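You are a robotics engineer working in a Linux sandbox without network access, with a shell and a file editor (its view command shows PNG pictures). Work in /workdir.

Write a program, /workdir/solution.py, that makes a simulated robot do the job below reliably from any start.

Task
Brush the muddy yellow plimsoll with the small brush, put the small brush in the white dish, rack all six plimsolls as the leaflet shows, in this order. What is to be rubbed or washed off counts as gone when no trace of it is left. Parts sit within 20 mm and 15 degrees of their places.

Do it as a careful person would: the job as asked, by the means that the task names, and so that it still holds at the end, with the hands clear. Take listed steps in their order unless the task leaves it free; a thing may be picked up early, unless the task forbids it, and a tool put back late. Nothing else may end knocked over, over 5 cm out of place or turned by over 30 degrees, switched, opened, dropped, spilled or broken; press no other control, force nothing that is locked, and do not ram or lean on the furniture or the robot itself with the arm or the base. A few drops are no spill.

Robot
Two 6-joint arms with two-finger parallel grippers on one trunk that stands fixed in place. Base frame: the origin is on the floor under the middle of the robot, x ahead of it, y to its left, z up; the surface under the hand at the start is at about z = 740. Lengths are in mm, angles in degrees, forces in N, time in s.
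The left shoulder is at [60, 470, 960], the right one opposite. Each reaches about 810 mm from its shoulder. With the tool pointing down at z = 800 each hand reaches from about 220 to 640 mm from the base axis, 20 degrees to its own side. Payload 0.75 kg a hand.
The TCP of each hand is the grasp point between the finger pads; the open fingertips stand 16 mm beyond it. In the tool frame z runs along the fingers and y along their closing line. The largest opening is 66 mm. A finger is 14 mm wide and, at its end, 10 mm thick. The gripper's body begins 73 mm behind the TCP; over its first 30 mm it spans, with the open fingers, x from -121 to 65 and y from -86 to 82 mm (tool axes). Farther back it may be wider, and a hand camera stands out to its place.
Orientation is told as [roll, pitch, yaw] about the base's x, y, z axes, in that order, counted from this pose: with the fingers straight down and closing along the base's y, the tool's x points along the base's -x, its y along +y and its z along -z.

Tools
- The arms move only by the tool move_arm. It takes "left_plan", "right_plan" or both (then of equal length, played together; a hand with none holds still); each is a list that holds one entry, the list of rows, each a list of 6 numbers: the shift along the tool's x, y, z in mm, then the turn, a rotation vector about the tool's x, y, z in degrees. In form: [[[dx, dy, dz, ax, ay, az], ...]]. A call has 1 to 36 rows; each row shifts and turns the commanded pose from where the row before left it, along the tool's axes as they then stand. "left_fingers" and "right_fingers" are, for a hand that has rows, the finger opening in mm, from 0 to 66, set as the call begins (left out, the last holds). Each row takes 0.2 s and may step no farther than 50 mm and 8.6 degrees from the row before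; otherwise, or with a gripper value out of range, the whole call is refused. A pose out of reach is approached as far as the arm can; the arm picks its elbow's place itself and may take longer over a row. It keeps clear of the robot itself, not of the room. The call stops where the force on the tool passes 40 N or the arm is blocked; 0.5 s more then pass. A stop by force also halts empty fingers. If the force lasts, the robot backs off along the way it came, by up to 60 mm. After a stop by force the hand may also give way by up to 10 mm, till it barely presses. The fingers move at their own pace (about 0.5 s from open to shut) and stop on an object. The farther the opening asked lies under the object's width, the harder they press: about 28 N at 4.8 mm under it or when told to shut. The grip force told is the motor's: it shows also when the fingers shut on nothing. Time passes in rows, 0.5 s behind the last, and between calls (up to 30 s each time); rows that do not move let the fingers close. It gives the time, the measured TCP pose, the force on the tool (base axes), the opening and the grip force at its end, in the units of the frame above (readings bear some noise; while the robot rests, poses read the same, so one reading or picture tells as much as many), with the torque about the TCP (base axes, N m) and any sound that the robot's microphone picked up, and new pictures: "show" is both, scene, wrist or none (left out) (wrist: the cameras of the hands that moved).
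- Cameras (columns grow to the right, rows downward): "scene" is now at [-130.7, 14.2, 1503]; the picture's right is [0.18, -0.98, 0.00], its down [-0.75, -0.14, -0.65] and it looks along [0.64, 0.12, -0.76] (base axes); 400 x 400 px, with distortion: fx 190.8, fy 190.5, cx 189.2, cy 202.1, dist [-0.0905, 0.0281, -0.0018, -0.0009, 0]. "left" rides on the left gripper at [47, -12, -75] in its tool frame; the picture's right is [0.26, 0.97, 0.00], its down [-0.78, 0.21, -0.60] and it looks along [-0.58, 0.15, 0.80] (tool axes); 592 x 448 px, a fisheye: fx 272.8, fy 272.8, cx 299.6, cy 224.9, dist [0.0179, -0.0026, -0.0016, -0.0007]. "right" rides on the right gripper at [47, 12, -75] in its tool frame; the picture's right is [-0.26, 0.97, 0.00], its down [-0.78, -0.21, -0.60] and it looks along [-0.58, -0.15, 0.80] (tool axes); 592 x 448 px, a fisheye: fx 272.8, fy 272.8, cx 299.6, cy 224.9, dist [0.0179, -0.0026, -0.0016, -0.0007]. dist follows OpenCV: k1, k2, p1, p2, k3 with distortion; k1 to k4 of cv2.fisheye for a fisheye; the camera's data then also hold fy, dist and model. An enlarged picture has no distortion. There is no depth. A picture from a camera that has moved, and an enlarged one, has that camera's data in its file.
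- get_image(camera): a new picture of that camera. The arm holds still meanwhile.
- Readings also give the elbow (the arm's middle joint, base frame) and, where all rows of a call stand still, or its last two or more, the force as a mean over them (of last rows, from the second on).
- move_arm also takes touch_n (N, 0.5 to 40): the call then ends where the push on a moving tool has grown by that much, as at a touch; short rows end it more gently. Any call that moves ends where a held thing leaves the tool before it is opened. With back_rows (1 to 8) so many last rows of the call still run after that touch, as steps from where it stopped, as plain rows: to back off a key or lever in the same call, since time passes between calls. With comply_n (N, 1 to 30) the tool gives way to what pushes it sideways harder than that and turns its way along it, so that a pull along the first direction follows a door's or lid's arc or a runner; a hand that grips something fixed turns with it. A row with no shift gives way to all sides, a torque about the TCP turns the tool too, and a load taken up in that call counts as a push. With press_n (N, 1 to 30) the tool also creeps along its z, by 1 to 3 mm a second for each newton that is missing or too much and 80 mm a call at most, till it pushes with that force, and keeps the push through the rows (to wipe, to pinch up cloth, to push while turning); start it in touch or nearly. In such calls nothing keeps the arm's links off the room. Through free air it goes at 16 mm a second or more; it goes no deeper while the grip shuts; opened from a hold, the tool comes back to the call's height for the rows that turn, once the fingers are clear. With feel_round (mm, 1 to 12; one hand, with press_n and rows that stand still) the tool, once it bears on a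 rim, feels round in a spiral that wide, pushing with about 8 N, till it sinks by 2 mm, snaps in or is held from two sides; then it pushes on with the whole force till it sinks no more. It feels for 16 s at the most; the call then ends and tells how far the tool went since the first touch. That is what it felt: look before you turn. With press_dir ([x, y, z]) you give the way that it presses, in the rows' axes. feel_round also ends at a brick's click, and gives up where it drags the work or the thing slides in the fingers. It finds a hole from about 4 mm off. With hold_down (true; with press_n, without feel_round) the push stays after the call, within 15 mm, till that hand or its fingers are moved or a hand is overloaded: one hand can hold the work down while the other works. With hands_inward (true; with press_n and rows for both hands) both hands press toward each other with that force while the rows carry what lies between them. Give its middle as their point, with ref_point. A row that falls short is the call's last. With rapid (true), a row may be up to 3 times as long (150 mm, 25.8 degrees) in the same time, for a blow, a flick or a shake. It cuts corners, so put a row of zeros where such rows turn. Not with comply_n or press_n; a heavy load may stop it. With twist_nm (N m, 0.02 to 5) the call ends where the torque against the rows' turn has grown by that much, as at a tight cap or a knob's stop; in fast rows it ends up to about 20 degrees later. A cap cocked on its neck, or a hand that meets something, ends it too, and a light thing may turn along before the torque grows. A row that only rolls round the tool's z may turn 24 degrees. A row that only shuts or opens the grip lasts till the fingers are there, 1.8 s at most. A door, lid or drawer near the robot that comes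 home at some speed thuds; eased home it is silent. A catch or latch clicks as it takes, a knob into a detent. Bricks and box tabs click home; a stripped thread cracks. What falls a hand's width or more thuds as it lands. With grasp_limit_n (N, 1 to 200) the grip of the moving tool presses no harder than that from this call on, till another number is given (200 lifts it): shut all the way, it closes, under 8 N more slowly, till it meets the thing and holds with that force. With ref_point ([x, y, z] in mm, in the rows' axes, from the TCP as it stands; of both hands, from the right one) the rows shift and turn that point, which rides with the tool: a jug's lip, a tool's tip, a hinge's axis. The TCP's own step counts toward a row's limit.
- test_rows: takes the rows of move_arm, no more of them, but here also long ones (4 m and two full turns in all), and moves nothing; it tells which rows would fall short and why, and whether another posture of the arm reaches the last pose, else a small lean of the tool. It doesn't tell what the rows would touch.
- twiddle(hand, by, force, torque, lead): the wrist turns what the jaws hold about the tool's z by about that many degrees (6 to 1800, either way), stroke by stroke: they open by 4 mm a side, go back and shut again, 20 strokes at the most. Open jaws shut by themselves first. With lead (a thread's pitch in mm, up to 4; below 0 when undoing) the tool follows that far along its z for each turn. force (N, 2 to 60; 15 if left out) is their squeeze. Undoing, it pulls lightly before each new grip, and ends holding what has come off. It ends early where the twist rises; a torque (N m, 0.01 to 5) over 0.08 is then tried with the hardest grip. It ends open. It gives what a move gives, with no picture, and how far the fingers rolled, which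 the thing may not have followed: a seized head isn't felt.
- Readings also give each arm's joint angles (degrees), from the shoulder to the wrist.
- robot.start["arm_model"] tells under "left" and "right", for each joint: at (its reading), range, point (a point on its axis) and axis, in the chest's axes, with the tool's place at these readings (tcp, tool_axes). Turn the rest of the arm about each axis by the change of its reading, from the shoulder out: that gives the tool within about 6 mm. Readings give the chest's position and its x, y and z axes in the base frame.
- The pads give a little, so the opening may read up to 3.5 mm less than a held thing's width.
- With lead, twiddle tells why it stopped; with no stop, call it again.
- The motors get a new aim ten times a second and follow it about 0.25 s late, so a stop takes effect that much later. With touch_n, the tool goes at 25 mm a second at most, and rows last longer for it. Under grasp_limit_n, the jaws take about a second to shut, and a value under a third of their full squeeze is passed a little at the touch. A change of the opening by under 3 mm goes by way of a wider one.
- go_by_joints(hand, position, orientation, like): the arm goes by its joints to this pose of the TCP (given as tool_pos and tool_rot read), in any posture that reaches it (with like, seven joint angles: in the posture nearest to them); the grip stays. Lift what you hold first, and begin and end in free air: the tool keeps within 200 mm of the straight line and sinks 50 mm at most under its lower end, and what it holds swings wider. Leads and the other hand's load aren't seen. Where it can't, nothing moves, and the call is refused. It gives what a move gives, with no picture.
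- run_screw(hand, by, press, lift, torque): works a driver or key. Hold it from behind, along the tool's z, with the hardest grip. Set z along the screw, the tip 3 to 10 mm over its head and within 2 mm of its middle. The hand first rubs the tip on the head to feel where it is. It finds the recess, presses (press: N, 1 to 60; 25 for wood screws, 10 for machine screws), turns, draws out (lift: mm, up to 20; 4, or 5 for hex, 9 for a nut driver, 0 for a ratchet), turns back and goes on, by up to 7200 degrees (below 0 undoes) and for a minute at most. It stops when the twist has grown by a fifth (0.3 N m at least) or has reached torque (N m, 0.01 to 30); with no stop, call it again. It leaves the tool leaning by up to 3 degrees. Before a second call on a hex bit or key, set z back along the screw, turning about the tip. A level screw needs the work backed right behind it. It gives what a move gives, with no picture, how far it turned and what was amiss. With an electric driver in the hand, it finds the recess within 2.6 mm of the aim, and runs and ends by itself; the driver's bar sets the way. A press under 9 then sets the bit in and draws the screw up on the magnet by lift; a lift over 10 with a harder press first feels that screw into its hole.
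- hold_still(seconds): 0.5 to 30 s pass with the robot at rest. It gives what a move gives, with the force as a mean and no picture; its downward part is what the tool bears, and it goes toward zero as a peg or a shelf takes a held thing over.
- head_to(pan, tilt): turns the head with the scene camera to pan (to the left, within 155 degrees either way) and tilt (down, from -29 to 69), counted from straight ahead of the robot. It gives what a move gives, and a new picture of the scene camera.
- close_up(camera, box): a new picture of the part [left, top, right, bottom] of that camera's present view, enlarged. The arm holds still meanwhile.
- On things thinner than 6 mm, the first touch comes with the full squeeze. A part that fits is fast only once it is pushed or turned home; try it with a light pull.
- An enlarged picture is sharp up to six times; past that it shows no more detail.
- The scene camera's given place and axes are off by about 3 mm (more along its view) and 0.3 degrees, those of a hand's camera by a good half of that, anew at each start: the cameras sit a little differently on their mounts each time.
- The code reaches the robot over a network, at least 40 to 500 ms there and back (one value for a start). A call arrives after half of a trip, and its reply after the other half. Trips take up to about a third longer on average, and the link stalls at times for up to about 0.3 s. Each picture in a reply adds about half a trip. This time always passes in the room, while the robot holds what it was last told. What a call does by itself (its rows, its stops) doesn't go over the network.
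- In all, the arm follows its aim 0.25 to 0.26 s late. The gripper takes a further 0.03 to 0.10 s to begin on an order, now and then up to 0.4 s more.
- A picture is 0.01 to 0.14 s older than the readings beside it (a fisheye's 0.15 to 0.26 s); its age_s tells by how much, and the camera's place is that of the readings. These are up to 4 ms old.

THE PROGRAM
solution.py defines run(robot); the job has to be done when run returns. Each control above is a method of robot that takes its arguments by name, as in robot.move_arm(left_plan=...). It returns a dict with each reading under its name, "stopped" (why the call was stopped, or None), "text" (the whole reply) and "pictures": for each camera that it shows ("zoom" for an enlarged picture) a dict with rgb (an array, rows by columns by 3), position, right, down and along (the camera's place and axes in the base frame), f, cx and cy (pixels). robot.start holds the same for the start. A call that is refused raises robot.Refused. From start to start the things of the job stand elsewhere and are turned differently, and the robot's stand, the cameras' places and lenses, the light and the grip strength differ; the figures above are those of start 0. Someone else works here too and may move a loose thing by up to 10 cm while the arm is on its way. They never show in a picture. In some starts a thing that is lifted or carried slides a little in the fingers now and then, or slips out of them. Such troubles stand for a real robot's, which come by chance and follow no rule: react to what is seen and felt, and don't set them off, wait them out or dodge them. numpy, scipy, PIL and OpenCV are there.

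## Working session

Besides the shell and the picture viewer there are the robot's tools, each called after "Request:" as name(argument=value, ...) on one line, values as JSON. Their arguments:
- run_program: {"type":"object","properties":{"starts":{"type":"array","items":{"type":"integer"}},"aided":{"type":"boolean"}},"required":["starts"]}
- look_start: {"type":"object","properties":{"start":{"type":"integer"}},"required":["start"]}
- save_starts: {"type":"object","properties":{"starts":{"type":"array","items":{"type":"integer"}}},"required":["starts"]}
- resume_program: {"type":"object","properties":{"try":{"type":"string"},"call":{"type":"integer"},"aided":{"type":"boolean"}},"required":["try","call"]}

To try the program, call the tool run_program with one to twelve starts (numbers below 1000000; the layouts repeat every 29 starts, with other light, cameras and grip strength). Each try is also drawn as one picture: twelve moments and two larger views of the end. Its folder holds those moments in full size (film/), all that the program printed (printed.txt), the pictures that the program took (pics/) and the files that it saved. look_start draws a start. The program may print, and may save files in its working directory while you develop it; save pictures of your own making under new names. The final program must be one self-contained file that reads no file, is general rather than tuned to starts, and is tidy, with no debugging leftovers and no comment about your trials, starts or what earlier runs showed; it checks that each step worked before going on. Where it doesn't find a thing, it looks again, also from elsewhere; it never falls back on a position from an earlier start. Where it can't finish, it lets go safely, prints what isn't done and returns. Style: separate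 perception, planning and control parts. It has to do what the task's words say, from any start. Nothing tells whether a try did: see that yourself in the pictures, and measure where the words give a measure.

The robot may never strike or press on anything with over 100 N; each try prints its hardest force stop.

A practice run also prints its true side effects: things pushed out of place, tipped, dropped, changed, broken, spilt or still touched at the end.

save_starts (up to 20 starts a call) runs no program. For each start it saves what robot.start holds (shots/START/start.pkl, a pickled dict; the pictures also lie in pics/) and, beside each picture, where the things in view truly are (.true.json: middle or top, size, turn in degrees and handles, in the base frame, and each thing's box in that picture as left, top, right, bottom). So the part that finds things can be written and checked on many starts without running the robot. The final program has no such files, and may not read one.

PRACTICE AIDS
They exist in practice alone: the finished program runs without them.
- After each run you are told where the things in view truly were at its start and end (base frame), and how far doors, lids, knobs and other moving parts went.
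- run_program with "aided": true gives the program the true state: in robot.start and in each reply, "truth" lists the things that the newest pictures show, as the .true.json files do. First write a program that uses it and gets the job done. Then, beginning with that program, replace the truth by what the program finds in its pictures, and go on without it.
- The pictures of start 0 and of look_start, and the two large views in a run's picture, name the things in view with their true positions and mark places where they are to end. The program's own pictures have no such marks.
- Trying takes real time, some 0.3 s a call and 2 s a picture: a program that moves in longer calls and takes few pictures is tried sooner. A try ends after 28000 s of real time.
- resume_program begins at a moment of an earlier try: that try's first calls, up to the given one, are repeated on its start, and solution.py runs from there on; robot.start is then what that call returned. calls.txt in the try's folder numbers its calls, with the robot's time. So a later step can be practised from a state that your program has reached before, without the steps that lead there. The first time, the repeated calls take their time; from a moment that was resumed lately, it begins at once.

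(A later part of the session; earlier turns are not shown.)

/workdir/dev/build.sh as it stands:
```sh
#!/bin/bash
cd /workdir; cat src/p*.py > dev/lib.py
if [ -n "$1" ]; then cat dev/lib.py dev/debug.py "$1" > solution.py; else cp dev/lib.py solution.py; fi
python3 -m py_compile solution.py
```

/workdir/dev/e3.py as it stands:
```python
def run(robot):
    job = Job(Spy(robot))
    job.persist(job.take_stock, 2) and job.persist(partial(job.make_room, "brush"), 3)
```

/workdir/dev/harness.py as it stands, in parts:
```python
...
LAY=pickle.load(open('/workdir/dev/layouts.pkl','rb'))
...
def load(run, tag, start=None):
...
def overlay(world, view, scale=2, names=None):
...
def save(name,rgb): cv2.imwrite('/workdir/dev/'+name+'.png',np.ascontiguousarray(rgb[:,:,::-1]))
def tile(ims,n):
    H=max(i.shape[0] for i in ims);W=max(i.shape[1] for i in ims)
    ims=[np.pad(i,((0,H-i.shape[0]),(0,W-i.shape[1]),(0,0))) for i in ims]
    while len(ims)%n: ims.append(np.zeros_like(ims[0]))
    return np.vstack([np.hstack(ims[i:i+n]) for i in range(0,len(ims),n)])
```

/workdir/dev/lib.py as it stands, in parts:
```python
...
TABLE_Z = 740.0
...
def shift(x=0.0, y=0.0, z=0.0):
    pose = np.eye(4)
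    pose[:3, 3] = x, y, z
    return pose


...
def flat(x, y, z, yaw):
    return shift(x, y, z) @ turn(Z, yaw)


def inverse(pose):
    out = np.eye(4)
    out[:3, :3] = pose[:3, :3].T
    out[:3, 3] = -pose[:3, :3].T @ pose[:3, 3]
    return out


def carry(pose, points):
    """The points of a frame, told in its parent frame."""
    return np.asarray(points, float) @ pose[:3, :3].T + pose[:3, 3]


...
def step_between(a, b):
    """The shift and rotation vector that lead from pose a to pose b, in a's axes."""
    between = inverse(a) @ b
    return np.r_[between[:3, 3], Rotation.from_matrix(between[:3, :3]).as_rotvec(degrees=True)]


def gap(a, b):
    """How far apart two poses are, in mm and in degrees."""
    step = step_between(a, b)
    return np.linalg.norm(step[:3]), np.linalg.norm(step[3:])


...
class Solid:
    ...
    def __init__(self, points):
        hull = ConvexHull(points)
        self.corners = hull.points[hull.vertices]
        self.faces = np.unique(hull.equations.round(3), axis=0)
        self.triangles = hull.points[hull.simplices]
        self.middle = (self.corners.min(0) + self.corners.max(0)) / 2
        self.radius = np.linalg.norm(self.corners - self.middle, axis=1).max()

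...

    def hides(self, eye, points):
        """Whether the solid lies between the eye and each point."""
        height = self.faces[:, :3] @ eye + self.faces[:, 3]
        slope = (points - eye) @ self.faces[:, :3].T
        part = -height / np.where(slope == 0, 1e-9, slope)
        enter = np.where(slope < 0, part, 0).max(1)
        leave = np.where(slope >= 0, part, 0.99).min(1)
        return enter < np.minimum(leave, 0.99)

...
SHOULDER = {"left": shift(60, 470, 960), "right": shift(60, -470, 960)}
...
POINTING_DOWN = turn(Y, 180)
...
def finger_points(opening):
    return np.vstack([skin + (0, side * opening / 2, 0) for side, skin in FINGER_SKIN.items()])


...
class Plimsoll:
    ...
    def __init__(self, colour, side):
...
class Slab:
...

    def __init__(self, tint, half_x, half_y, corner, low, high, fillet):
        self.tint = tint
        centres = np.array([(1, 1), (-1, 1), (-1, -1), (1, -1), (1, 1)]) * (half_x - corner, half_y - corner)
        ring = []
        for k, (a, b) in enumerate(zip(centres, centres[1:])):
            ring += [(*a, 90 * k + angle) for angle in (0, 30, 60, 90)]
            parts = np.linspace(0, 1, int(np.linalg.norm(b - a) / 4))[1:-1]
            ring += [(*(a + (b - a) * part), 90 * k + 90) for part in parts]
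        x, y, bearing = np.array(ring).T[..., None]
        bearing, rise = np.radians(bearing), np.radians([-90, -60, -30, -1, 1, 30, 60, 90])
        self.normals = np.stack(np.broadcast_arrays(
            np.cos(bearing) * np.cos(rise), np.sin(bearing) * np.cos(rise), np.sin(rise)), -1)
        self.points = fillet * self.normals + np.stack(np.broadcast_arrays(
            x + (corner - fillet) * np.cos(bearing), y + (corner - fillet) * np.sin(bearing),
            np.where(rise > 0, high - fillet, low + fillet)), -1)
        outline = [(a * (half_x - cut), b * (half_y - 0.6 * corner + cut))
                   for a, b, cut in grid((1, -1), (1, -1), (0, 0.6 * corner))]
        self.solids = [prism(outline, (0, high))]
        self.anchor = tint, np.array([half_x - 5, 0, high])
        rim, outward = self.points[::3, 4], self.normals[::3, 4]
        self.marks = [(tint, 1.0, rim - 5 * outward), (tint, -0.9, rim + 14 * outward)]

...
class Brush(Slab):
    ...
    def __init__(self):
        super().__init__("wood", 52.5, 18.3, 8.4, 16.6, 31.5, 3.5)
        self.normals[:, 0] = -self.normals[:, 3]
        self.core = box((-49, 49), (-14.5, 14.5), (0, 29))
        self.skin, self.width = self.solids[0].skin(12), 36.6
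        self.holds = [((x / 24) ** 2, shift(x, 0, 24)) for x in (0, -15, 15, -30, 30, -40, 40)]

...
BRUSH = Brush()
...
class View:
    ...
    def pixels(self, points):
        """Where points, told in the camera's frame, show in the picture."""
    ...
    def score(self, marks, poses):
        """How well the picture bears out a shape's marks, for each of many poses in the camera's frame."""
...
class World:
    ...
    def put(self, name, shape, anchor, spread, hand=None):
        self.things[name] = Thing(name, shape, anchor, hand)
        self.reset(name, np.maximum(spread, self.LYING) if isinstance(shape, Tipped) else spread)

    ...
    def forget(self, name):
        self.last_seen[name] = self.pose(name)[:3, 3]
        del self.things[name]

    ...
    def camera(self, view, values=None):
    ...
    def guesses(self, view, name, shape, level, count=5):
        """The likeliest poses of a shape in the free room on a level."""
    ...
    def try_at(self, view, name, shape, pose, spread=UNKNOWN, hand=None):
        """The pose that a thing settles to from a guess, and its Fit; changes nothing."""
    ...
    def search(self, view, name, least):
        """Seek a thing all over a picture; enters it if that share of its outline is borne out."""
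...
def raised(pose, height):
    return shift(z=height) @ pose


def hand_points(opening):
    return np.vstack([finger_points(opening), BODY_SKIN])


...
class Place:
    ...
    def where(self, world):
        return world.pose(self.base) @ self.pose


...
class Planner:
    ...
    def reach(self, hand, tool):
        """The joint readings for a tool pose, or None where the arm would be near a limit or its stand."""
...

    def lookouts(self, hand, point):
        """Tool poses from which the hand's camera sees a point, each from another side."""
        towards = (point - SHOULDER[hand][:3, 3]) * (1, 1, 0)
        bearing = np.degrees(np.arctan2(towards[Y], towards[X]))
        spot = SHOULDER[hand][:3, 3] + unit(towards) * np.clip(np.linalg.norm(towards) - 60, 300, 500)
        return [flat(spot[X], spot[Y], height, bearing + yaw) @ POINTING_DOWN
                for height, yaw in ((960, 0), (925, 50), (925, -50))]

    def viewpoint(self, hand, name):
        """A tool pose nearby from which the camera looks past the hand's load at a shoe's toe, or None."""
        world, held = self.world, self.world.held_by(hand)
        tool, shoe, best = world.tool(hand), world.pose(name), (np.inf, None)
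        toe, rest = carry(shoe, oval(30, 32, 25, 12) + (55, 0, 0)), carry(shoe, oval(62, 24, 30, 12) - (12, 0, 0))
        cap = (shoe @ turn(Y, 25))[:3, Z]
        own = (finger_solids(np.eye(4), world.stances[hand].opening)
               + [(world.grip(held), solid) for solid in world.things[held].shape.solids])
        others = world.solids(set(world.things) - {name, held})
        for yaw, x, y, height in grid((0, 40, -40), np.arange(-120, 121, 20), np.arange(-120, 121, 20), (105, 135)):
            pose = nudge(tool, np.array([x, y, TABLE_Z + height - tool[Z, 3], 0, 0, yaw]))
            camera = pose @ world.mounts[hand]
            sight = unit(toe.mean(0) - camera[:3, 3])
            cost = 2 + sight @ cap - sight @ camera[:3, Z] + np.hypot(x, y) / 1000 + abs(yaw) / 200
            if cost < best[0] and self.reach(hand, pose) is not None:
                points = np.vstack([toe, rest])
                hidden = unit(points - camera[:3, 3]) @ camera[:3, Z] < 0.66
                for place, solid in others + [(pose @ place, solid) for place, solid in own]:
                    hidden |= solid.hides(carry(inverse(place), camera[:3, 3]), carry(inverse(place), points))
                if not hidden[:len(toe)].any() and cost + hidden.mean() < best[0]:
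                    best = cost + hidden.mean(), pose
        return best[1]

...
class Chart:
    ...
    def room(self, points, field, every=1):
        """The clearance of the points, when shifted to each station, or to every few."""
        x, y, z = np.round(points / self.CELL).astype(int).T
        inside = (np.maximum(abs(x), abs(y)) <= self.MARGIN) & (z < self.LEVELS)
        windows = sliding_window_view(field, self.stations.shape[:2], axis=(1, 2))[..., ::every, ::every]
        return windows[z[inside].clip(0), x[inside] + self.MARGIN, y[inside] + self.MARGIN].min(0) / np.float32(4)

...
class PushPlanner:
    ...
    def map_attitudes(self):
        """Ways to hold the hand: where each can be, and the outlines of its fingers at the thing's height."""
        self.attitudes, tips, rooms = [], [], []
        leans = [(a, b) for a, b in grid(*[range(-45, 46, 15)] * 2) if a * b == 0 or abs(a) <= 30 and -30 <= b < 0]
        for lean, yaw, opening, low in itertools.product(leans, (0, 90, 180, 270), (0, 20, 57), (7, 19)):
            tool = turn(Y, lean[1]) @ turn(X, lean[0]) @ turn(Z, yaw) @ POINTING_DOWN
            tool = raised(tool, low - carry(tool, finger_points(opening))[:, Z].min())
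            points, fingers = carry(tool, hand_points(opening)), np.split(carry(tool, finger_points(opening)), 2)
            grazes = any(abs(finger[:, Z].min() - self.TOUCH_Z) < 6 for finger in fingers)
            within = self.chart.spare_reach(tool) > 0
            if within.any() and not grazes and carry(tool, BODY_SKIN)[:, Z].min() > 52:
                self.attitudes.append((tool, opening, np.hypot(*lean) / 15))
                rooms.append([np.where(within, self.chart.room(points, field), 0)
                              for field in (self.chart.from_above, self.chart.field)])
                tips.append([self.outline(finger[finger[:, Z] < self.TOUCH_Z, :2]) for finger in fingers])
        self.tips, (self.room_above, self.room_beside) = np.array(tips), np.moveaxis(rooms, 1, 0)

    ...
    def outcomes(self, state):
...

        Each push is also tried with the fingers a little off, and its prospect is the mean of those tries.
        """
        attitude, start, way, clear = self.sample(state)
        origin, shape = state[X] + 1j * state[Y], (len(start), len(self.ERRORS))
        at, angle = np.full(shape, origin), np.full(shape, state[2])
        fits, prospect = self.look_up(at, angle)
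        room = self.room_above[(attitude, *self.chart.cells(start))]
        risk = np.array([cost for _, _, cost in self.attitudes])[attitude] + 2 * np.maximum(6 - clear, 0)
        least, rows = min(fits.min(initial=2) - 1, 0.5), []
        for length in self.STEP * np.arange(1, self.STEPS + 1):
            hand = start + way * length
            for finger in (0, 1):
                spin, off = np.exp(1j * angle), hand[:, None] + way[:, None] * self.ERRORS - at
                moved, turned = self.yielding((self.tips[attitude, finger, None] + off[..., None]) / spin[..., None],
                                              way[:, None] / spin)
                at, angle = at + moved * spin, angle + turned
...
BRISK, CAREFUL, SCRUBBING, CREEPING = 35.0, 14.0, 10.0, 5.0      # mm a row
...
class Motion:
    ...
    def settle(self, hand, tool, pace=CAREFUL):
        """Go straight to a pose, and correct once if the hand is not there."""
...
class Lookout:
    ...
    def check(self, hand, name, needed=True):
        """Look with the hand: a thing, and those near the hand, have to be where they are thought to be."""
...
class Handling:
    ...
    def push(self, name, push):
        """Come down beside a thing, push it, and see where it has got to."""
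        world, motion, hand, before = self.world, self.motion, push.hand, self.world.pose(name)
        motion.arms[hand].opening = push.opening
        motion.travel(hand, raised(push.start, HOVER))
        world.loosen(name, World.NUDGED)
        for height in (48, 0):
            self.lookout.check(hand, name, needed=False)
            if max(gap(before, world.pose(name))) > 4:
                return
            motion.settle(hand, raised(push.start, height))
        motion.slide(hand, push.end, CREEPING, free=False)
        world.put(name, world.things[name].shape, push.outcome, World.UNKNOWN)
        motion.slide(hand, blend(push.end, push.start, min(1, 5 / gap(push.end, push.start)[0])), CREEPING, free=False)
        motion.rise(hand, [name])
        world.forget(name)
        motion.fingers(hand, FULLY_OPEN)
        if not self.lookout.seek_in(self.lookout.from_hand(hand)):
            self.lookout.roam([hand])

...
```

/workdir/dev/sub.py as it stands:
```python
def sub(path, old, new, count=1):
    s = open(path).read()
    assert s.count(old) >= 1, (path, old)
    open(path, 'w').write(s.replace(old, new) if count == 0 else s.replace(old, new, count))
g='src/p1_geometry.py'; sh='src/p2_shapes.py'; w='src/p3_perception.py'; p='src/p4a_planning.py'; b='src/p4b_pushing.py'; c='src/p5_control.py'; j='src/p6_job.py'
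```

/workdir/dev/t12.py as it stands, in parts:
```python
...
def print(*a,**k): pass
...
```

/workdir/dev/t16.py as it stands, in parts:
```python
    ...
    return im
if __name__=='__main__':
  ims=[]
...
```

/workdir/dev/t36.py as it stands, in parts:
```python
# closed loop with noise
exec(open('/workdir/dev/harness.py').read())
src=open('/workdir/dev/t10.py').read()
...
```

```bash
cd /workdir; sed -n '/^class World/,$p' src/p3_perception.py
```

```text
class World:
    """A Kalman filter over the things' poses, the scene camera's mount and the arms' errors.

    An arm has 18 values: joint offsets, the pose of its shoulder and of its camera's mount.
    """

    ARM_SPREAD = [1, 0.7, 0.7, 3, 3, 2] + [9, 6, 4, 0.5, 0.5, 0.5] + [1.7, 1.7, 1.5, 0.2, 0.2, 0.2]
    SCENE_SPREAD = [3, 3, 5, 0.35, 0.35, 0.35]
    JITTER = [0.5, 0.5, 0.5, 0.12, 0.12, 0.12]
    UNKNOWN, FOUND, LET_GO = [15, 15, 0.4, 0.3, 0.3, 12], [4, 4, 0.6, 0.5, 0.5, 4], [4, 4, 2, 1, 1, 4]
    IN_HAND, NUDGED, SHOVED = [5, 1.5, 5, 3, 8, 3], [2.5, 2.5, 0, 0, 0, 2.5], [7, 7, 0, 0, 0, 6]
    DRIFT, SLIDE, LYING = [0.3, 0.3, 0, 0, 0, 0.3], [2, 0.3, 2, 0.7, 4, 0.7], [0, 0, 2, 4, 4, 0]

    def __init__(self):
        self.values, self.spread = np.zeros(0), np.zeros((0, 0))
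        self.slots, self.things, self.stances = {}, {}, {}
        self.ground, self.mounts, self.last_seen = None, {}, {}
        self.reset("jitter", self.JITTER)
        self.reset("scene", self.SCENE_SPREAD)
        for hand in HANDS:
            self.reset(hand, self.ARM_SPREAD)

    def reset(self, name, spread):
        if name not in self.slots:
            self.slots[name] = np.arange(len(spread)) + len(self.values)
            self.values, self.spread = np.pad(self.values, (0, len(spread))), np.pad(self.spread, (0, len(spread)))
        slot = self.slots[name]
        self.values[slot] = self.spread[slot] = self.spread[:, slot] = 0
        self.spread[slot, slot] = np.square(spread)

    def put(self, name, shape, anchor, spread, hand=None):
        self.things[name] = Thing(name, shape, anchor, hand)
        self.reset(name, np.maximum(spread, self.LYING) if isinstance(shape, Tipped) else spread)

    def note_ground(self):
        """The table, which stands square to the robot, is known to reach as far as things stand on it."""
        corners = np.vstack([carry(pose, solid.corners) for pose, solid in self.solids(self.things)])
        self.ground = box(*np.c_[corners.min(0), corners.max(0)][:2], (0, 2 * TABLE_Z))

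    @contextmanager
    def supposing(self, name, pose):
        """Let a thing stand elsewhere for a moment, to plan ahead."""
        thing, values = self.things[name], self.values.copy()
        self.things[name], self.values[self.slots[name]] = Thing(name, thing.shape, pose), 0
        try:
            yield
        finally:
            self.things[name], self.values = thing, values

    def loosen(self, name, spread):
        """The thing may have moved by about so much."""
        self.spread[self.slots[name], self.slots[name]] += np.square(spread)

    def forget(self, name):
        self.last_seen[name] = self.pose(name)[:3, 3]
        del self.things[name]

    def held_by(self, hand):
        return next((name for name, thing in self.things.items() if thing.hand == hand), None)

    # ---- poses

    def shoulder_error(self, hand, values):
        return nudge(SHOULDER[hand], values[self.slots[hand]][6:12]) @ inverse(SHOULDER[hand])

    def tool_for(self, hand, joints, values=None):
        """Where the tool truly is when the joints read so."""
        values = self.values if values is None else values
        return self.shoulder_error(hand, values) @ tool_at(hand, joints + values[self.slots[hand]][:6])

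    def joints_for(self, hand, tool):
        """What the joints have to read for the tool to be truly there, or None."""
        joints = joints_for(hand, inverse(self.shoulder_error(hand, self.values)) @ tool)
        return None if joints is None else joints - self.values[self.slots[hand]][:6]

    def tool(self, hand, stances=None, values=None):
        stance = (stances or self.stances)[hand]
        return self.tool_for(hand, stance.joints, values) @ stance.remainder

    def grip(self, name, values=None):
        """A thing's pose in its parent frame: the tool's while held, else the base's."""
        return nudge(self.things[name].anchor, (self.values if values is None else values)[self.slots[name]])

    def pose(self, name, stances=None, values=None):
        hand, pose = self.things[name].hand, self.grip(name, values)
        return self.tool(hand, stances, values) @ pose if hand else pose

    def camera(self, view, values=None):
        values = self.values if values is None else values
        pose = view.pose
        if view.camera in HANDS:
            mount = inverse(view.stances[view.camera].tool) @ pose
            pose = self.tool(view.camera, view.stances, values) @ nudge(mount, values[self.slots[view.camera]][12:])
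        else:
            pose = pose @ nudge(np.eye(4), values[self.slots["scene"]])
        return nudge(pose, values[self.slots["jitter"]])

    def solids(self, names, stances=None, values=None):
        poses = {name: self.pose(name, stances, values) for name in names}
        return [(poses[name], solid) for name in names for solid in self.things[name].shape.solids]

    def arm_solids(self, hand, stances=None):
        stance, tool = (stances or self.stances)[hand], self.tool(hand, stances)
        return (finger_solids(tool, stance.opening) + [(tool, solid) for solid in HAND_BODY]
                + [(link, ARM_LINK) for link in arm_frames(hand, stance.joints)[:2]])

    def view(self, camera, picture):
        view = View(camera, picture, self.stances)
        self.reset("jitter", self.JITTER)
        parts = []
        for hand in HANDS:
            solids = self.arm_solids(hand)
            parts += solids[:len(FINGERS)] if hand == camera else solids
        to_camera = inverse(self.camera(view))
        view.cover([(to_camera @ pose, solid) for pose, solid in parts])
        view.tints = tints_of(view.rgb, self.table_colour(view))
        return view

    def unhidden(self, view, points, names):
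        """Those of the points that none of the named things hides from the camera."""
        eye = self.camera(view)[:3, 3]
        for pose, solid in self.solids(names, view.stances):
            points = points[~solid.hides(carry(inverse(pose), eye), carry(inverse(pose), points))]
        return points

    def table_colour(self, view):
        """The colour of the bare table in a picture."""
        camera = self.camera(view)
        points = TABLE_TOP[(TABLE_TOP - camera[:3, 3]) @ camera[:3, Z] > 0]
        points = points[sample(view.covered, view.pixels(carry(inverse(camera), points)), 1) == 0]
        points = self.unhidden(view, points[::len(points) // 600 + 1], self.things)
        if len(points) < 12:
            return TABLE_COLOUR
        return np.median(sample(view.rgb, view.pixels(carry(inverse(camera), points))), axis=0)

    # ---- fitting

    def seen_from(self, view, names, values):
        to_camera = inverse(self.camera(view, values))
        return np.array([to_camera @ self.pose(name, view.stances, values) for name in names])

    def match(self, view, name, values, radius, solids):
        """A thing's outline points with the edges found for them, and how many should be in sight."""
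        local = self.seen_from(view, [name], values)[0]
        pose, eye = self.pose(name, view.stances, values), self.camera(view, values)[:3, 3]
        rows, expected = [], 0
        for tint, points, outward, along in self.things[name].shape.edges(inverse(local)[:3, 3]):
            in_sight, found, pixels, normals = view.find_edges(
                tint, carry(local, points), outward @ local[:3, :3].T, along @ local[:3, :3].T, radius)
            placed = carry(pose, points)
            for back, solid in solids:
                if in_sight.any():
                    in_sight[in_sight] = ~solid.hides(carry(back, eye), carry(back, placed[in_sight]))
            rows.append(np.c_[points, pixels, normals][found & in_sight])
            expected += int(in_sight.sum())
        return np.vstack(rows), expected

    def fit(self, view, names, radii, start=None):
        """Fit the cameras' errors and the named things to the picture's edges; changes nothing."""
        values = self.values.copy() if start is None else start
        prior = np.linalg.inv(self.spread)
        arms = {view.camera} | {self.things[name].hand for name in names} - {None}
        free = np.concatenate([self.slots[key] for key in ("jitter", *arms, *names)])
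        for radius in radii:
            solids = {name: [(inverse(pose), solid) for pose, solid in self.solids([name], view.stances, values)]
                      for name in self.things}
            matches = [self.match(view, name, values, radius,
                                  [s for key in solids if key != name for s in solids[key]]) for name in names]
            rows = np.vstack([found for found, _ in matches])
            owner = np.repeat(np.arange(len(names)), [len(found) for found, _ in matches])
            points, pixels, normals = np.c_[rows[:, :3], np.ones(len(rows))], rows[:, 3:5], rows[:, 5:]
            poses = self.seen_from(view, names, values)
            changes = np.array([self.seen_from(view, names, values + 0.01 * (np.arange(len(values)) == k)) - poses
                                for k in free]) / 0.01
            local = np.einsum("nij,nj->ni", poses[owner, :3], points)
            at = view.pixels(local)
            slope = np.stack([((view.pixels(local + 0.01 * e) - at) * normals).sum(1) / 0.01 for e in np.eye(3)], 1)
            jacobian = np.zeros((len(rows), len(values)))
            jacobian[:, free] = np.einsum("ni,knij,nj->nk", slope, changes[:, owner, :3], points)
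            grain = np.hypot(1.0, 0.6 * view.focal[X] / np.linalg.norm(local, axis=1))
            misses, step = ((at - pixels) * normals).sum(1), np.zeros(len(values))
            for _ in range(4):
                left = misses + jacobian @ step
                weight = 1 / (1 + (left / (grain * radius / 4)) ** 2) / (2.5 * grain) ** 2
                information = prior + jacobian.T @ (jacobian * weight[:, None])
                step = -np.linalg.solve(information, jacobian.T @ (weight * misses) + prior @ (values - self.values))
            values = values + step
        good = abs(misses + jacobian @ step) < 1.3 * grain
        counts = {name: (int(good[owner == k].sum()), matches[k][1]) for k, name in enumerate(names)}
        return Fit(values, np.linalg.inv(information), counts)

    def accept(self, fit):
        self.values, self.spread = fit.values, (fit.spread + fit.spread.T) / 2

    def observe(self, view, radii=(10, 7, 5, 4), start=None):
        """Take in a picture; things that it does not bear out are left as they were."""
        for name, thing in self.things.items():
            if thing.shape is not RACK:
                self.loosen(name, self.SLIDE if thing.hand else self.DRIFT)
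        first = self.fit(view, list(self.things), radii, start)
        sound = [name for name in self.things if first.share(name) > 0.45]
        if sound:
            values = first.values.copy()
            for name in set(self.things) - set(sound):
                values[self.slots[name]] = self.values[self.slots[name]]
            second = self.fit(view, sound, radii[-2:], values)
            if sum(second.counts[name][0] for name in sound) >= 40:
                self.accept(second)
            first.counts.update(second.counts)
        return first

    def calibrate(self, view):
        """Take in a hand's picture while its camera may still be degrees off; tells if that worked."""
        names = [name for name, thing in self.things.items() if thing.shape is not LEAFLET]
        camera, angles = self.camera(view), np.arange(-10, 10.1, 1.25)
        turns = [np.r_[0, 0, 0, camera[:3, :3] @ (a, b, c)] for a in angles for b in angles for c in (-4, 0, 4)]
        to_camera = np.array([inverse(nudge(camera, step)) for step in turns])
        scores = sum(view.score(self.things[name].shape.marks, to_camera @ self.pose(name, view.stances))
                     for name in names)
        start = self.values.copy()
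        start[self.slots["jitter"]] = turns[np.argmax(scores)]
        trial = self.fit(view, names, (18, 14, 10, 7, 5, 4), start)
        found, expected = np.sum(list(trial.counts.values()), axis=0)
        if found < 150 or found < 0.55 * expected:
            return False
        self.observe(view, (5, 4), trial.values)
        return True

    # ---- searching

    def guesses(self, view, name, shape, level, count=5):
        """The likeliest poses of a shape in the free room on a level."""
        tint, anchor = shape.anchor
        camera = self.camera(view)
        to_camera = inverse(camera)
        xs, ys = np.meshgrid(np.arange(120, 1000, 6.0), np.arange(-700, 850, 6.0))
        spots = np.c_[xs.ravel(), ys.ravel(), np.full(xs.size, level + anchor[Z])]
        strength = sample(cv2.dilate(view.tints[tint], np.ones((3, 3))), view.pixels(carry(to_camera, spots)))
        spots = spots[(strength > 0.45) & (unit(camera[:3, 3] - spots)[:, Z] > 0.4)]
        spots = self.unhidden(view, spots, self.others(name))
        spots = spots[::len(spots) // 2000 + 1]
        poses, scores = [], []
        for yaw in shape.yaws if len(spots) else ():
            turned = np.tile(turn(Z, yaw), (len(spots), 1, 1))
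            turned[:, :3, 3] += spots - carry(turn(Z, yaw), anchor)
            poses.append(turned)
            scores.append(view.score(shape.marks, to_camera @ turned))
        if not poses:
            return []
        poses, scores, best = np.concatenate(poses), np.concatenate(scores), []
        for _ in range(12 * count):
            pose = poses[np.argmax(scores)]
            if len(best) == count or scores.max() < 0.15:
                break
            free = self.vacant(name, shape, pose, 12)
            best += [pose] * free
            near = np.linalg.norm(poses[:, :3, 3] - pose[:3, 3], axis=1) < (25 if free else 10)
            alike = poses[:, :3, X] @ pose[:3, X]
            scores[near & ((abs(alike) if isinstance(shape, Slab) else alike) > 0.5)] = 0
        return best

    def try_at(self, view, name, shape, pose, spread=UNKNOWN, hand=None):
        """The pose that a thing settles to from a guess, and its Fit; changes nothing."""
        saved = self.values.copy(), self.spread.copy(), dict(self.slots), dict(self.things)
        self.put(name, shape, pose, spread, hand)
        fit = self.fit(view, [name], (14, 10, 7, 5, 4))
        pose = self.grip(name, fit.values)
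        self.values, self.spread, self.slots, self.things = saved
        return pose, fit

    def others(self, name):
        """The known things that a thing can't share its room with."""
        return [key for key in self.things if key != name and {key, name} != {"brush", "dish"}]

    def over_rack(self, pose):
        return "rack" in self.things and (
            abs((inverse(self.pose("rack")) @ pose)[:2, 3]) < (RACK.HALF_DEPTH + 10, RACK.HALF_WIDTH + 10)).all()

    def vacant(self, name, shape, pose, overlap):
        """Whether a thing can rest there: not in mid-air, and not where another known thing is."""
        if pose[Z, 3] > TABLE_Z + RACK.TOP / 2 + 10 and not self.over_rack(pose):
            return False
        points = carry(pose, np.vstack([np.vstack([solid.middle, solid.corners]) for solid in shape.solids]))
        return all(solid.distance(carry(inverse(place), points)).min() > -overlap
                   for place, solid in self.solids(self.others(name)))

    def rests(self, name):
        """(shape, level) for each way in which a thing may lie; one that has been lost may have tipped over."""
        if name not in TIPPED:
            return [(SHAPES[name], TABLE_Z)]
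        shapes = [SHAPES[name]] + (TIPPED[name] if name in self.last_seen else [])
        return list(itertools.product(shapes, (TABLE_Z, TABLE_Z + RACK.TOP)))

    def search(self, view, name, least):
        """Seek a thing all over a picture; enters it if that share of its outline is borne out."""
        to_camera, found = inverse(self.camera(view)), []
        for shape, level in self.rests(name):
            for guess in self.guesses(view, name, shape, level):
                pose, fit = self.try_at(view, name, shape, guess)
                if fit.shows(name, least, 32) and self.vacant(name, shape, pose, 7):
                    found.append((fit.share(name) + view.score(shape.marks, to_camera @ [pose])[0] / 3, shape, pose))
        if found:
            self.put(name, *max(found, key=lambda entry: entry[0])[1:], self.FOUND)
            self.accept(self.fit(view, [name], (5, 4)))
        return bool(found)

    def search_near(self, view, name, least):
        """Seek a thing that has slid or swung between the fingers, or has been shoved along the table."""
        thing, grip, best = self.things[name], self.grip(name), None
        if thing.hand:
            moves = grid(np.arange(-30, 31, 6), (-6, 0, 6, 12), np.arange(-84, 85, 7))
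            poses = np.array([shift(x, 0, z) @ turn(Y, swing) @ grip for x, z, swing in moves])
            parent, spread = self.tool(thing.hand), self.IN_HAND
        else:
            moves = grid(np.arange(-42, 43, 6), np.arange(-42, 43, 6), np.arange(-40, 41, 8))
            poses = np.array([shift(x, y) @ grip @ turn(Z, yaw) for x, y, yaw in moves])
            parent, spread = np.eye(4), self.FOUND
        scores = view.score(thing.shape.marks, inverse(self.camera(view)) @ parent @ poses)
        for _ in range(6):
            k = np.argmax(scores)
            scores[np.linalg.norm(moves - moves[k], axis=1) < 13] = -np.inf
            pose, fit = self.try_at(view, name, thing.shape, poses[k], spread, thing.hand)
            if fit.shows(name, least):
                best, least = pose, fit.share(name)
        if best is not None:
            self.put(name, thing.shape, best, spread, thing.hand)
        return best is not None

    def follow(self, view, name):
        """Take in a picture, and seek a thing round about if it fits poorly where it was thought to be."""
        fit = self.observe(view)
        if fit.share(name) < 0.74 and self.search_near(view, name, max(fit.share(name) + 0.13, 0.62)):
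            fit = self.observe(view)
        return fit

    # ---- mud

    def mud(self, view, name):
        """How blotchy a shoe's white toe cap is, beyond smooth shading: 1 can just be told from clean."""
        shoe = self.things[name].shape
        x, y = np.meshgrid(np.arange(52, 72, 0.25), np.arange(-22, 22, 0.25))
        points = np.stack([x, y, griddata(shoe.toe[:, :2], shoe.toe[:, Z], (x, y), fill_value=13)], -1)
        toe = sample(view.rgb[..., 1], view.pixels(carry(self.seen_from(view, [name], self.values)[0], points)))
        cap = (x > 58) & (np.hypot(x - 54, y + 3 * shoe.side) < 13)
        light, x, y = np.log(cv2.GaussianBlur(toe.astype(np.float32), (0, 0), 2.5) + 4)[cap], x[cap] - 60, y[cap]
        shading = np.c_[np.ones_like(x), x, y, x * x, x * y, y * y]
        return np.std(light - shading @ np.linalg.lstsq(shading, light, rcond=None)[0]) / 0.022
```

```bash
cd /workdir; export OMP_NUM_THREADS=1; sed -n '1,/^class World/p' src/p3_perception.py | head -170; ls runs/030_start37/*.pkl | wc -l; grep -E "search [0-9]+ (left|right|scene) brush" runs/030_start37/printed.txt | head -30 | tr '\n' ' '
```

```text
# =============================================================================
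# Perception: pictures
# =============================================================================

TABLE_COLOUR = np.array([100.0, 79.0, 65.0])
TABLE_TOP = grid(np.arange(200, 600, 9), np.arange(-400, 620, 9), [TABLE_Z])


def ramp(value, low, high):
    return np.clip((value - low) / (high - low), 0, 1).astype(np.float32)


def tints_of(rgb, table):
    """How much each pixel looks like each material, from 0 to 1, with the table's colour as white balance."""
    gain = TABLE_COLOUR / (table + 1)
    gain = np.clip(gain / gain[1], 0.87, 1.15) * np.clip(gain[1], 0.8, 1.3)
    r, g, b = np.moveaxis((cv2.GaussianBlur(rgb.astype(np.float32), (0, 0), 0.7) + 1) * gain, -1, 0)
    value = np.maximum(np.maximum(r, g), b) + 25
    hue = (g - b) / np.maximum(r - b, 1)
    return {"red": ramp((r - np.maximum(g, b)) / value, 0.22, 0.58) * ramp(hue, 0.42, 0.3),
            "yellow": ramp((np.minimum(r, g) - b) / value, 0.15, 0.6),
            "blue": ramp((b - np.maximum(r, g)) / value, 0, 0.33),
            "steel": ramp((g - r) / value, -0.13, 0.02) * ramp(g, 0, 110),
            "wood": ramp((r - b) / value, 0.33, 0.5) * ramp(abs(hue - 0.44), 0.24, 0.14),
            "white": ramp(np.minimum(np.minimum(r, g), b), 90, 160)}


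def sample(image, pixels, outside=0):
    """An image's values at any array of pixel positions."""
    flat_pixels = pixels.reshape(-1, 2).astype(np.float32)
    padded = np.pad(flat_pixels, ((0, -len(flat_pixels) % 512 + 512), (0, 0))).reshape(-1, 512, 2)
    values = cv2.remap(image, padded, None, cv2.INTER_LINEAR, borderValue=outside)
    return values.reshape(-1, *image.shape[2:])[:len(flat_pixels)].reshape(pixels.shape[:-1] + image.shape[2:])


def pose_read(reply, hand):
    pose = shift(*reply[f"{hand}_tool_pos"])
    pose[:3, :3] = Rotation.from_euler("xyz", reply[f"{hand}_tool_rot"], degrees=True).as_matrix()
    return pose @ POINTING_DOWN


class Stance:
    """What the motors of one arm read."""

    def __init__(self, reply, hand):
        self.tool = pose_read(reply, hand)
        self.opening = float(reply[f"{hand}_gripper_width"])
        self.force = np.array(reply[f"{hand}_ft_force"], float)
        self.joints = np.delete(np.array(reply[f"{hand}_joint angles"], float), 2)
        finer = joints_for(hand, self.tool)
        if finer is not None and abs(finer - self.joints).max() < 0.5:
            self.joints = finer
        self.remainder = inverse(tool_at(hand, self.joints)) @ self.tool


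class View:
    """One picture, its lens, and how the arms stood when it was taken."""

    def __init__(self, camera, picture, stances):
        self.camera, self.rgb, self.stances = camera, picture["rgb"], dict(stances)
        self.pose = shift(*picture["position"])
        self.pose[:3, :3] = np.array([picture["right"], picture["down"], picture["along"]]).T
        self.focal = np.array([picture["f"], picture.get("fy", picture["f"])])
        self.centre = np.array([picture["cx"], picture["cy"]])
        self.fisheye = picture.get("model") == "fisheye"
        self.distortion = picture.get("dist")
        self.tints, self.covered = None, None

    def pixels(self, points):
        """Where points, told in the camera's frame, show in the picture."""
        xy, depth, k = points[..., :2], points[..., 2:], self.distortion
        if self.fisheye:
            off = np.linalg.norm(xy, axis=-1, keepdims=True) + 1e-9
            angle = np.arctan2(off, depth)
            return xy / off * angle * np.polyval([*k[3::-1], 1], angle ** 2) * self.focal + self.centre
        xy = xy / np.maximum(depth, 1e-3)
        if k is not None:
            xy = xy * np.polyval([k[1], k[0], 1], (xy ** 2).sum(-1, keepdims=True))
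        return xy * self.focal + self.centre

    def cover(self, parts):
        """Blank out the robot's own parts, given as (pose in the camera's frame, solid)."""
        mask = np.zeros(self.rgb.shape[:2], np.uint8)
        for pose, solid in parts:
            corners = carry(pose, solid.corners)
            points = np.vstack([corners, (corners[:, None] / 2 + corners / 2).reshape(-1, 3)])
            points = points[unit(points)[:, Z] > (0.0 if self.fisheye else 0.3)]
            if len(points) > 2:
                outline = cv2.convexHull(np.clip(self.pixels(points), -9000, 9000).astype(np.int32))
                cv2.fillConvexPoly(mask, outline, 1)
        if self.fisheye:
            rows, columns = np.indices(mask.shape)
            mask[np.hypot(columns - self.centre[X], rows - self.centre[Y]) > 1.06 * self.focal[X]] = 1
        self.covered = cv2.dilate(mask, np.ones((7, 7))).astype(np.float32)

    def find_edges(self, tint, points, outward, along, radius):
        """Seek the fall of a tint across expected edges: (in sight, found, pixels, directions)."""
        at = self.pixels(points)
        tangent = unit(self.pixels(points + unit(along) / 2) - at)
        normal = tangent[:, ::-1] * (-1, 1)
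        normal *= np.sign((normal * (self.pixels(points + unit(outward) / 2) - at)).sum(1))[:, None]
        steps = np.arange(-radius - 3, radius + 4)
        line = at[:, None] + normal[:, None] * steps[:, None]
        value, covered = sample(self.tints[tint], line), sample(self.covered, line, 1) > 0
        fall = (value[:, 1:-5] / 2 + value[:, 2:-4] - value[:, 4:-2] - value[:, 5:-1] / 2) / 1.5
        fall[covered[:, 1:-5] | covered[:, 5:-1]] = 0
        steps = steps[3:-3]
        best = np.clip(np.argmax(fall * (1 - 0.4 * (steps / radius) ** 2), 1), 1, len(steps) - 2)
        before, peak, after = (fall[np.arange(len(at)), best + k] for k in (-1, 0, 1))
        offset = steps[best] + np.clip((before - after) / 2 / np.minimum(before - 2 * peak + after, -1e-6), -1, 1)
        in_sight = ~covered[:, radius + 1:radius + 6].any(1)
        return in_sight, in_sight & (peak > 0.25), at + normal * offset[:, None], normal

    def score(self, marks, poses):
        """How well the picture bears out a shape's marks, for each of many poses in the camera's frame."""
        total = 0
        for tint, weight, points in marks:
            placed = np.einsum("nij,mj->nmi", poses[:, :3, :3], points) + poses[:, None, :3, 3]
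            total = total + weight * sample(self.tints[tint], self.pixels(placed)).mean(1)
        return total


# =============================================================================
# Perception: the model of the room
# =============================================================================

@dataclass
class Thing:
    name: str
    shape: object
    anchor: np.ndarray      # rough pose, in the base frame or, while held, in the tool's
    hand: str = None        # the hand that holds it
    loose: bool = False     # it has slid or swung so far that it may fall


@dataclass
class Fit:
    """The outcome of fitting the model to a picture."""
    values: np.ndarray
    spread: np.ndarray
    counts: dict            # per thing: outline points found, and expected in sight

    def share(self, name):
        found, expected = self.counts.get(name, (0, 0))
        return found / max(expected, 1)

    def shows(self, name, least=0.55, points=22):
        return self.counts.get(name, (0, 0))[0] >= points and self.share(name) > least

    def lacks(self, name):
        return self.counts.get(name, (0, 0))[1] >= 40 and self.share(name) < 0.4


class World:
149
  search 12 scene brush none [0.1s]   search 13 scene brush none [0.1s]   search 14 right brush none [1.0s]   search 15 right brush none [1.0s]   search 16 right brush none [0.9s]   search 17 left brush none [0.9s]   search 18 left brush none [0.0s]   search 19 left brush none [1.0s]   search 20 left brush none [0.5s]   search 21 left brush none [1.0s]   search 22 left brush none [1.1s]   search 23 right brush none [1.4s]   search 24 right brush none [1.0s]   search 25 right brush none [0.1s]   search 26 left brush none [0.1s]   search 27 left brush none [0.0s]   search 28 left brush none [0.7s]   search 29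 right brush none [1.5s]   search 30 right brush none [1.0s]   search 31 right brush none [0.6s]   search 32 left brush none [0.1s]   search 33 left brush none [0.3s]   search 34 left brush none [1.6s]   search 35 left brush none [1.5s]   search 36 left brush none [0.1s]   search 37 left brush none [0.4s]   search 38 right brush none [0.1s]   search 39 right brush none [1.3s]   search 40 right brush none [1.5s]   search 41 left brush none [0.1s] 
```

```bash
cd /workdir; export OMP_NUM_THREADS=1; cat > dev/t39.py <<'E'
exec(open('/workdir/dev/harness.py').read())
def case(start,tags,rel):
    ims=[]
    for t in tags:
        w,v=load(30,f'srch{t:03d}',start)
        if 'brush' in w.things: w.forget('brush')
        pose=w.pose('rack')@rel
        p,fit=w.try_at(v,'brush',BRUSH,pose,w.FOUND)
        sc=v.score(BRUSH.marks,inverse(w.camera(v))@p[None])[0]
        g=w.guesses(v,'brush',BRUSH,TABLE_Z)
        t0=time.time();ok=w.search(v,'brush',0.76)
        print(start,t,v.camera,fit.counts,'score %.2f'%sc,step_between(pose,p)[[0,1,5]],'guess off',[round(gap(q,pose)[0]) for q in g],'FOUND %s'%step_between(pose,w.pose('brush'))[[0,1,5]] if ok else '', '%.1fs'%(time.time()-t0))
        w.put('brush',BRUSH,p,w.FOUND);c=v.pixels(carry(inverse(w.camera(v)),p[:3,3]+(0,0,25))).astype(int)
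        im=overlay(w,v,2,['brush']);wood=cv2.resize(np.dstack([v.tints['wood']*255]*3).astype(np.uint8),None,fx=2,fy=2)
        cut=lambda a:np.pad(a,((400,400),(400,400),(0,0)))[np.clip(c[1]*2+270,0,1400):,np.clip(c[0]*2+240,0,1600):][:260,:320]
        ims.append(np.vstack([cut(im),cut(wood)]))
    return ims
if __name__=='__main__':
    L=LAY[3];a=case(32,[24,25,26,27,33,34],inverse(L['rack'])@flat(489,12,740,40))
    L=LAY[8];b=case(37,[12,14,15,16,23,24],inverse(L['rack'])@L['brush'])
    save('m',tile(a+b,6))
E
python3 dev/t39.py
```

```text
32 24 left {'brush': (23, 26)} score 0.29 [-1.1  1.7  0.5] guess off [235, 6, 283, 32, 295]  1.0s
32 25 left {'brush': (28, 33)} score 0.40 [-1.   0.8  0.6] guess off [5, 31, 31, 58, 32]  1.0s
32 26 left {'brush': (3, 6)} score 0.13 [ 0.  -0.2  0.2] guess off [21, 340, 41, 64, 59]  0.5s
32 27 left {'brush': (16, 21)} score 0.30 [1.1 0.5 0.5] guess off [20, 33, 14, 54, 44]  1.0s
32 33 left {'brush': (0, 0)} score 0.00 [0. 0. 0.] guess off [300, 320, 354]  0.3s
32 34 left {'brush': (0, 0)} score 0.00 [0. 0. 0.] guess off []  0.1s
37 12 scene {'brush': (0, 0)} score 0.00 [0. 0. 0.] guess off [282]  0.2s
37 14 right {'brush': (28, 40)} score 0.45 [-1.3  0.8 -1.5] guess off [3, 34, 49, 52, 34]  1.0s
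37 15 right {'brush': (32, 50)} score 0.48 [-1.5  0.8 -1.5] guess off [6, 42, 240, 34, 200]  1.0s
37 16 right {'brush': (18, 27)} score 0.32 [-0.9  0.5 -1.2] guess off [34, 6, 48, 19, 42]  0.9s
37 23 right {'brush': (6, 20)} score 0.23 [-1.3 -0.3  0.3] guess off [34, 40, 42, 6, 39]  0.9s
37 24 right {'brush': (16, 24)} score 0.40 [-2.2 -2.  -0.4] guess off [7, 43, 40, 39, 47]  0.9s
```

View /workdir/dev/m.png

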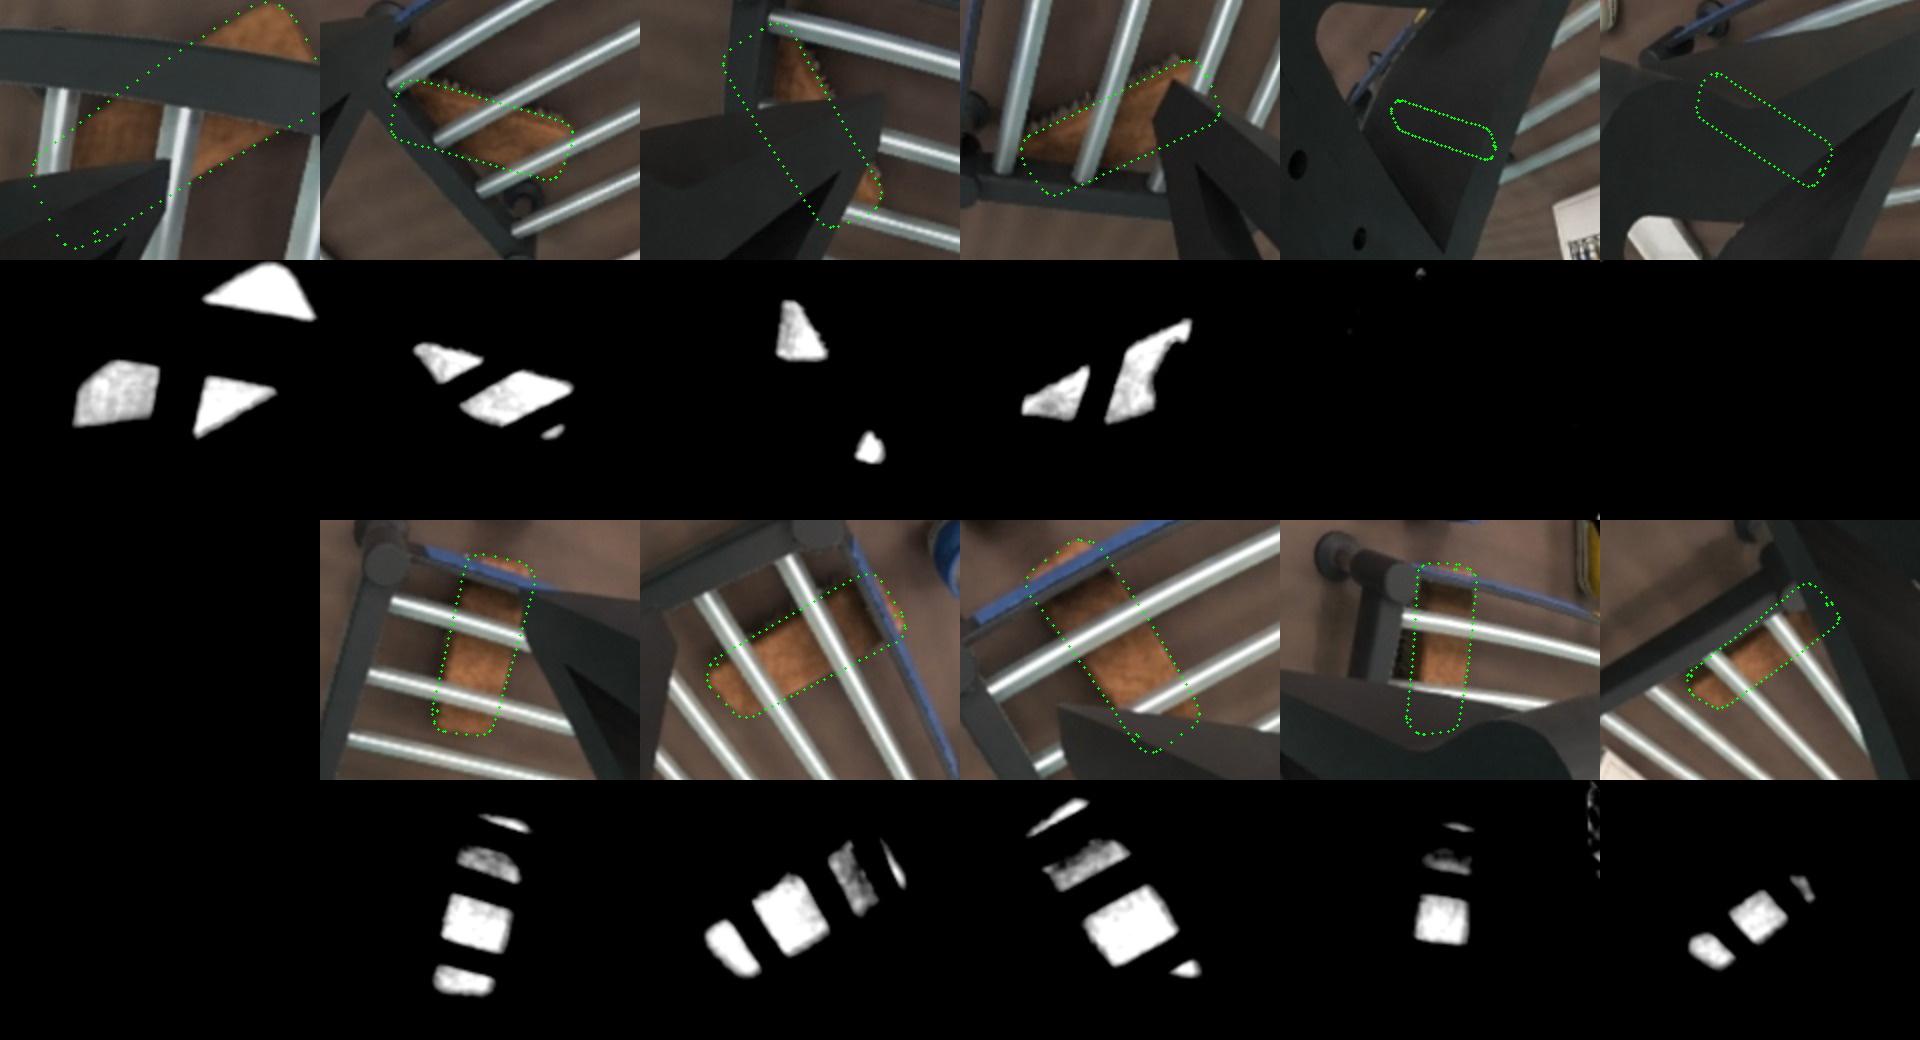

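```bash
cd /workdir; export OMP_NUM_THREADS=1; cat > /tmp/ed.py <<'E'
exec(open('dev/sub.py').read())
sub(g,'''    def hides(self, eye, points):
        """Whether the solid lies between the eye and each point."""
        height = self.faces[:, :3] @ eye + self.faces[:, 3]
''','''    def hides(self, eye, points, margin=0.0):
        """Whether the solid, grown by a margin, lies between the eye and each point."""
        height = self.faces[:, :3] @ eye + self.faces[:, 3] - margin
''')
sub(w,"~solid.hides(carry(back, eye), carry(back, placed[in_sight]))","~solid.hides(carry(back, eye), carry(back, placed[in_sight]), 1.5)")
sub(sh,"def __init__(self, tint, half_x, half_y, corner, low, high, fillet):","def __init__(self, tint, half_x, half_y, corner, low, high, fillet, spacing=4.0):")
sub(sh,"int(np.linalg.norm(b - a) / 4))","int(np.linalg.norm(b - a) / spacing))")
sub(sh,'"wood", 52.5, 18.3, 8.4, 16.6, 31.5, 3.5)','"wood", 52.5, 18.3, 8.4, 16.6, 31.5, 3.5, spacing=2.5)')
s=open(p).read()
i=s.index('    def lookouts('); k=s.index('    def viewpoint(')
s=s[:i]+'''    def lookouts(self, hand, point):
        """Tool poses from which the hand's camera sees a point between the fingers, each from another side."""
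        shoulder, poses = SHOULDER[hand][:3, 3], []
        bearing = np.degrees(np.arctan2(point[Y] - shoulder[Y], point[X] - shoulder[X]))
        for height, yaw in ((960, 0), (925, 45), (925, -45)):
            for back in (*range(50, 260, 20), 20, -10, -40):
                pose = flat(*point[:2], height, bearing + yaw) @ shift(x=-back) @ POINTING_DOWN
                if 280 < np.linalg.norm((pose[:3, 3] - shoulder)[:2]) < 540 and self.reach(hand, pose) is not None:
                    poses.append(pose)
                    break
        return poses

'''+s[k:]
open(p,'w').write(s)
sub(b,'''                rooms.append([np.where(within, self.chart.room(points, field), 0)
                              for field in (self.chart.from_above, self.chart.field)])
''','''                above, landing, beside = (self.chart.room(points, self.chart.from_above),
                                          self.chart.room(points[ends], self.chart.from_above) - 2.5,
                                          self.chart.room(points, self.chart.field))
                rooms.append(np.where(within, [np.minimum(above, landing), beside], 0))
''')
sub(b,'''            points, fingers = carry(tool, hand_points(opening)), np.split(carry(tool, finger_points(opening)), 2)
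''','''            points, ends = carry(tool, hand_points(opening)), hand_points(opening)[:, Z] > 8
            fingers = np.split(carry(tool, finger_points(opening)), 2)
''')
sub(b,'''        """Ways to hold the hand: where each can be, and the outlines of its fingers at the thing's height."""
''','''        """Ways to hold the hand: where each can be, and the outlines of its fingers at the thing's height.

        Coming down, a finger's flank may glance off an edge, but its end would land on it and needs more room.
        """
''')
sub(b,"+ 2 * np.maximum(6 - clear, 0)","+ 1.5 * np.maximum(5.5 - clear, 0)")
sub(c,'''        for height in (48, 0):
            self.lookout.check(hand, name, needed=False)
            if max(gap(before, world.pose(name))) > 4:
                return
            motion.settle(hand, raised(push.start, height))
''','''        for height, pace in ((56, CAREFUL), (0, CREEPING)):
            self.lookout.check(hand, name, needed=False)
            if max(gap(before, world.pose(name))) > 4:
                return
            motion.settle(hand, raised(push.start, height), pace)
''')
E
python3 /tmp/ed.py; ./dev/build.sh dev/e3.py; python3 dev/t39.py
```

```text
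32 24 left {'brush': (32, 34)} score 0.31 [-1.1  1.7  0.6] guess off [6, 235, 283, 37, 202] FOUND [  -1.4    2.1 -179.3] 0.7s
32 25 left {'brush': (38, 42)} score 0.38 [-0.5  0.9  0.4] guess off [20, 21, 54, 38, 29] FOUND [  -0.5    1.1 -179.7] 1.1s
32 26 left {'brush': (5, 5)} score 0.13 [0. 0. 0.] guess off [21, 60, 284, 31, 8]  0.5s
32 27 left {'brush': (22, 25)} score 0.28 [0.  0.7 0.7] guess off [20, 29, 38, 54, 29]  1.0s
32 33 left {'brush': (0, 0)} score 0.00 [0. 0. 0.] guess off [301, 320]  0.2s
32 34 left {'brush': (0, 0)} score 0.00 [0. 0. 0.] guess off [238]  0.2s
37 12 scene {'brush': (0, 0)} score 0.00 [0. 0. 0.] guess off []  0.1s
37 14 right {'brush': (42, 52)} score 0.45 [-1.4  0.9 -1.5] guess off [6, 43, 34, 49, 24] FOUND [ -1.7   1.  178. ] 1.0s
37 15 right {'brush': (43, 66)} score 0.49 [-1.5  1.  -1.4] guess off [6, 42, 205, 34, 193]  1.1s
37 16 right {'brush': (25, 35)} score 0.32 [-0.9  0.6 -1. ] guess off [6, 34, 19, 49, 42]  0.9s
37 23 right {'brush': (7, 20)} score 0.23 [-1.4 -0.5  0.4] guess off [34, 43, 6, 42, 36]  0.9s
37 24 right {'brush': (24, 27)} score 0.38 [-2.2 -2.4 -0.7] guess off [6, 37, 38, 39, 40]  1.0s
```

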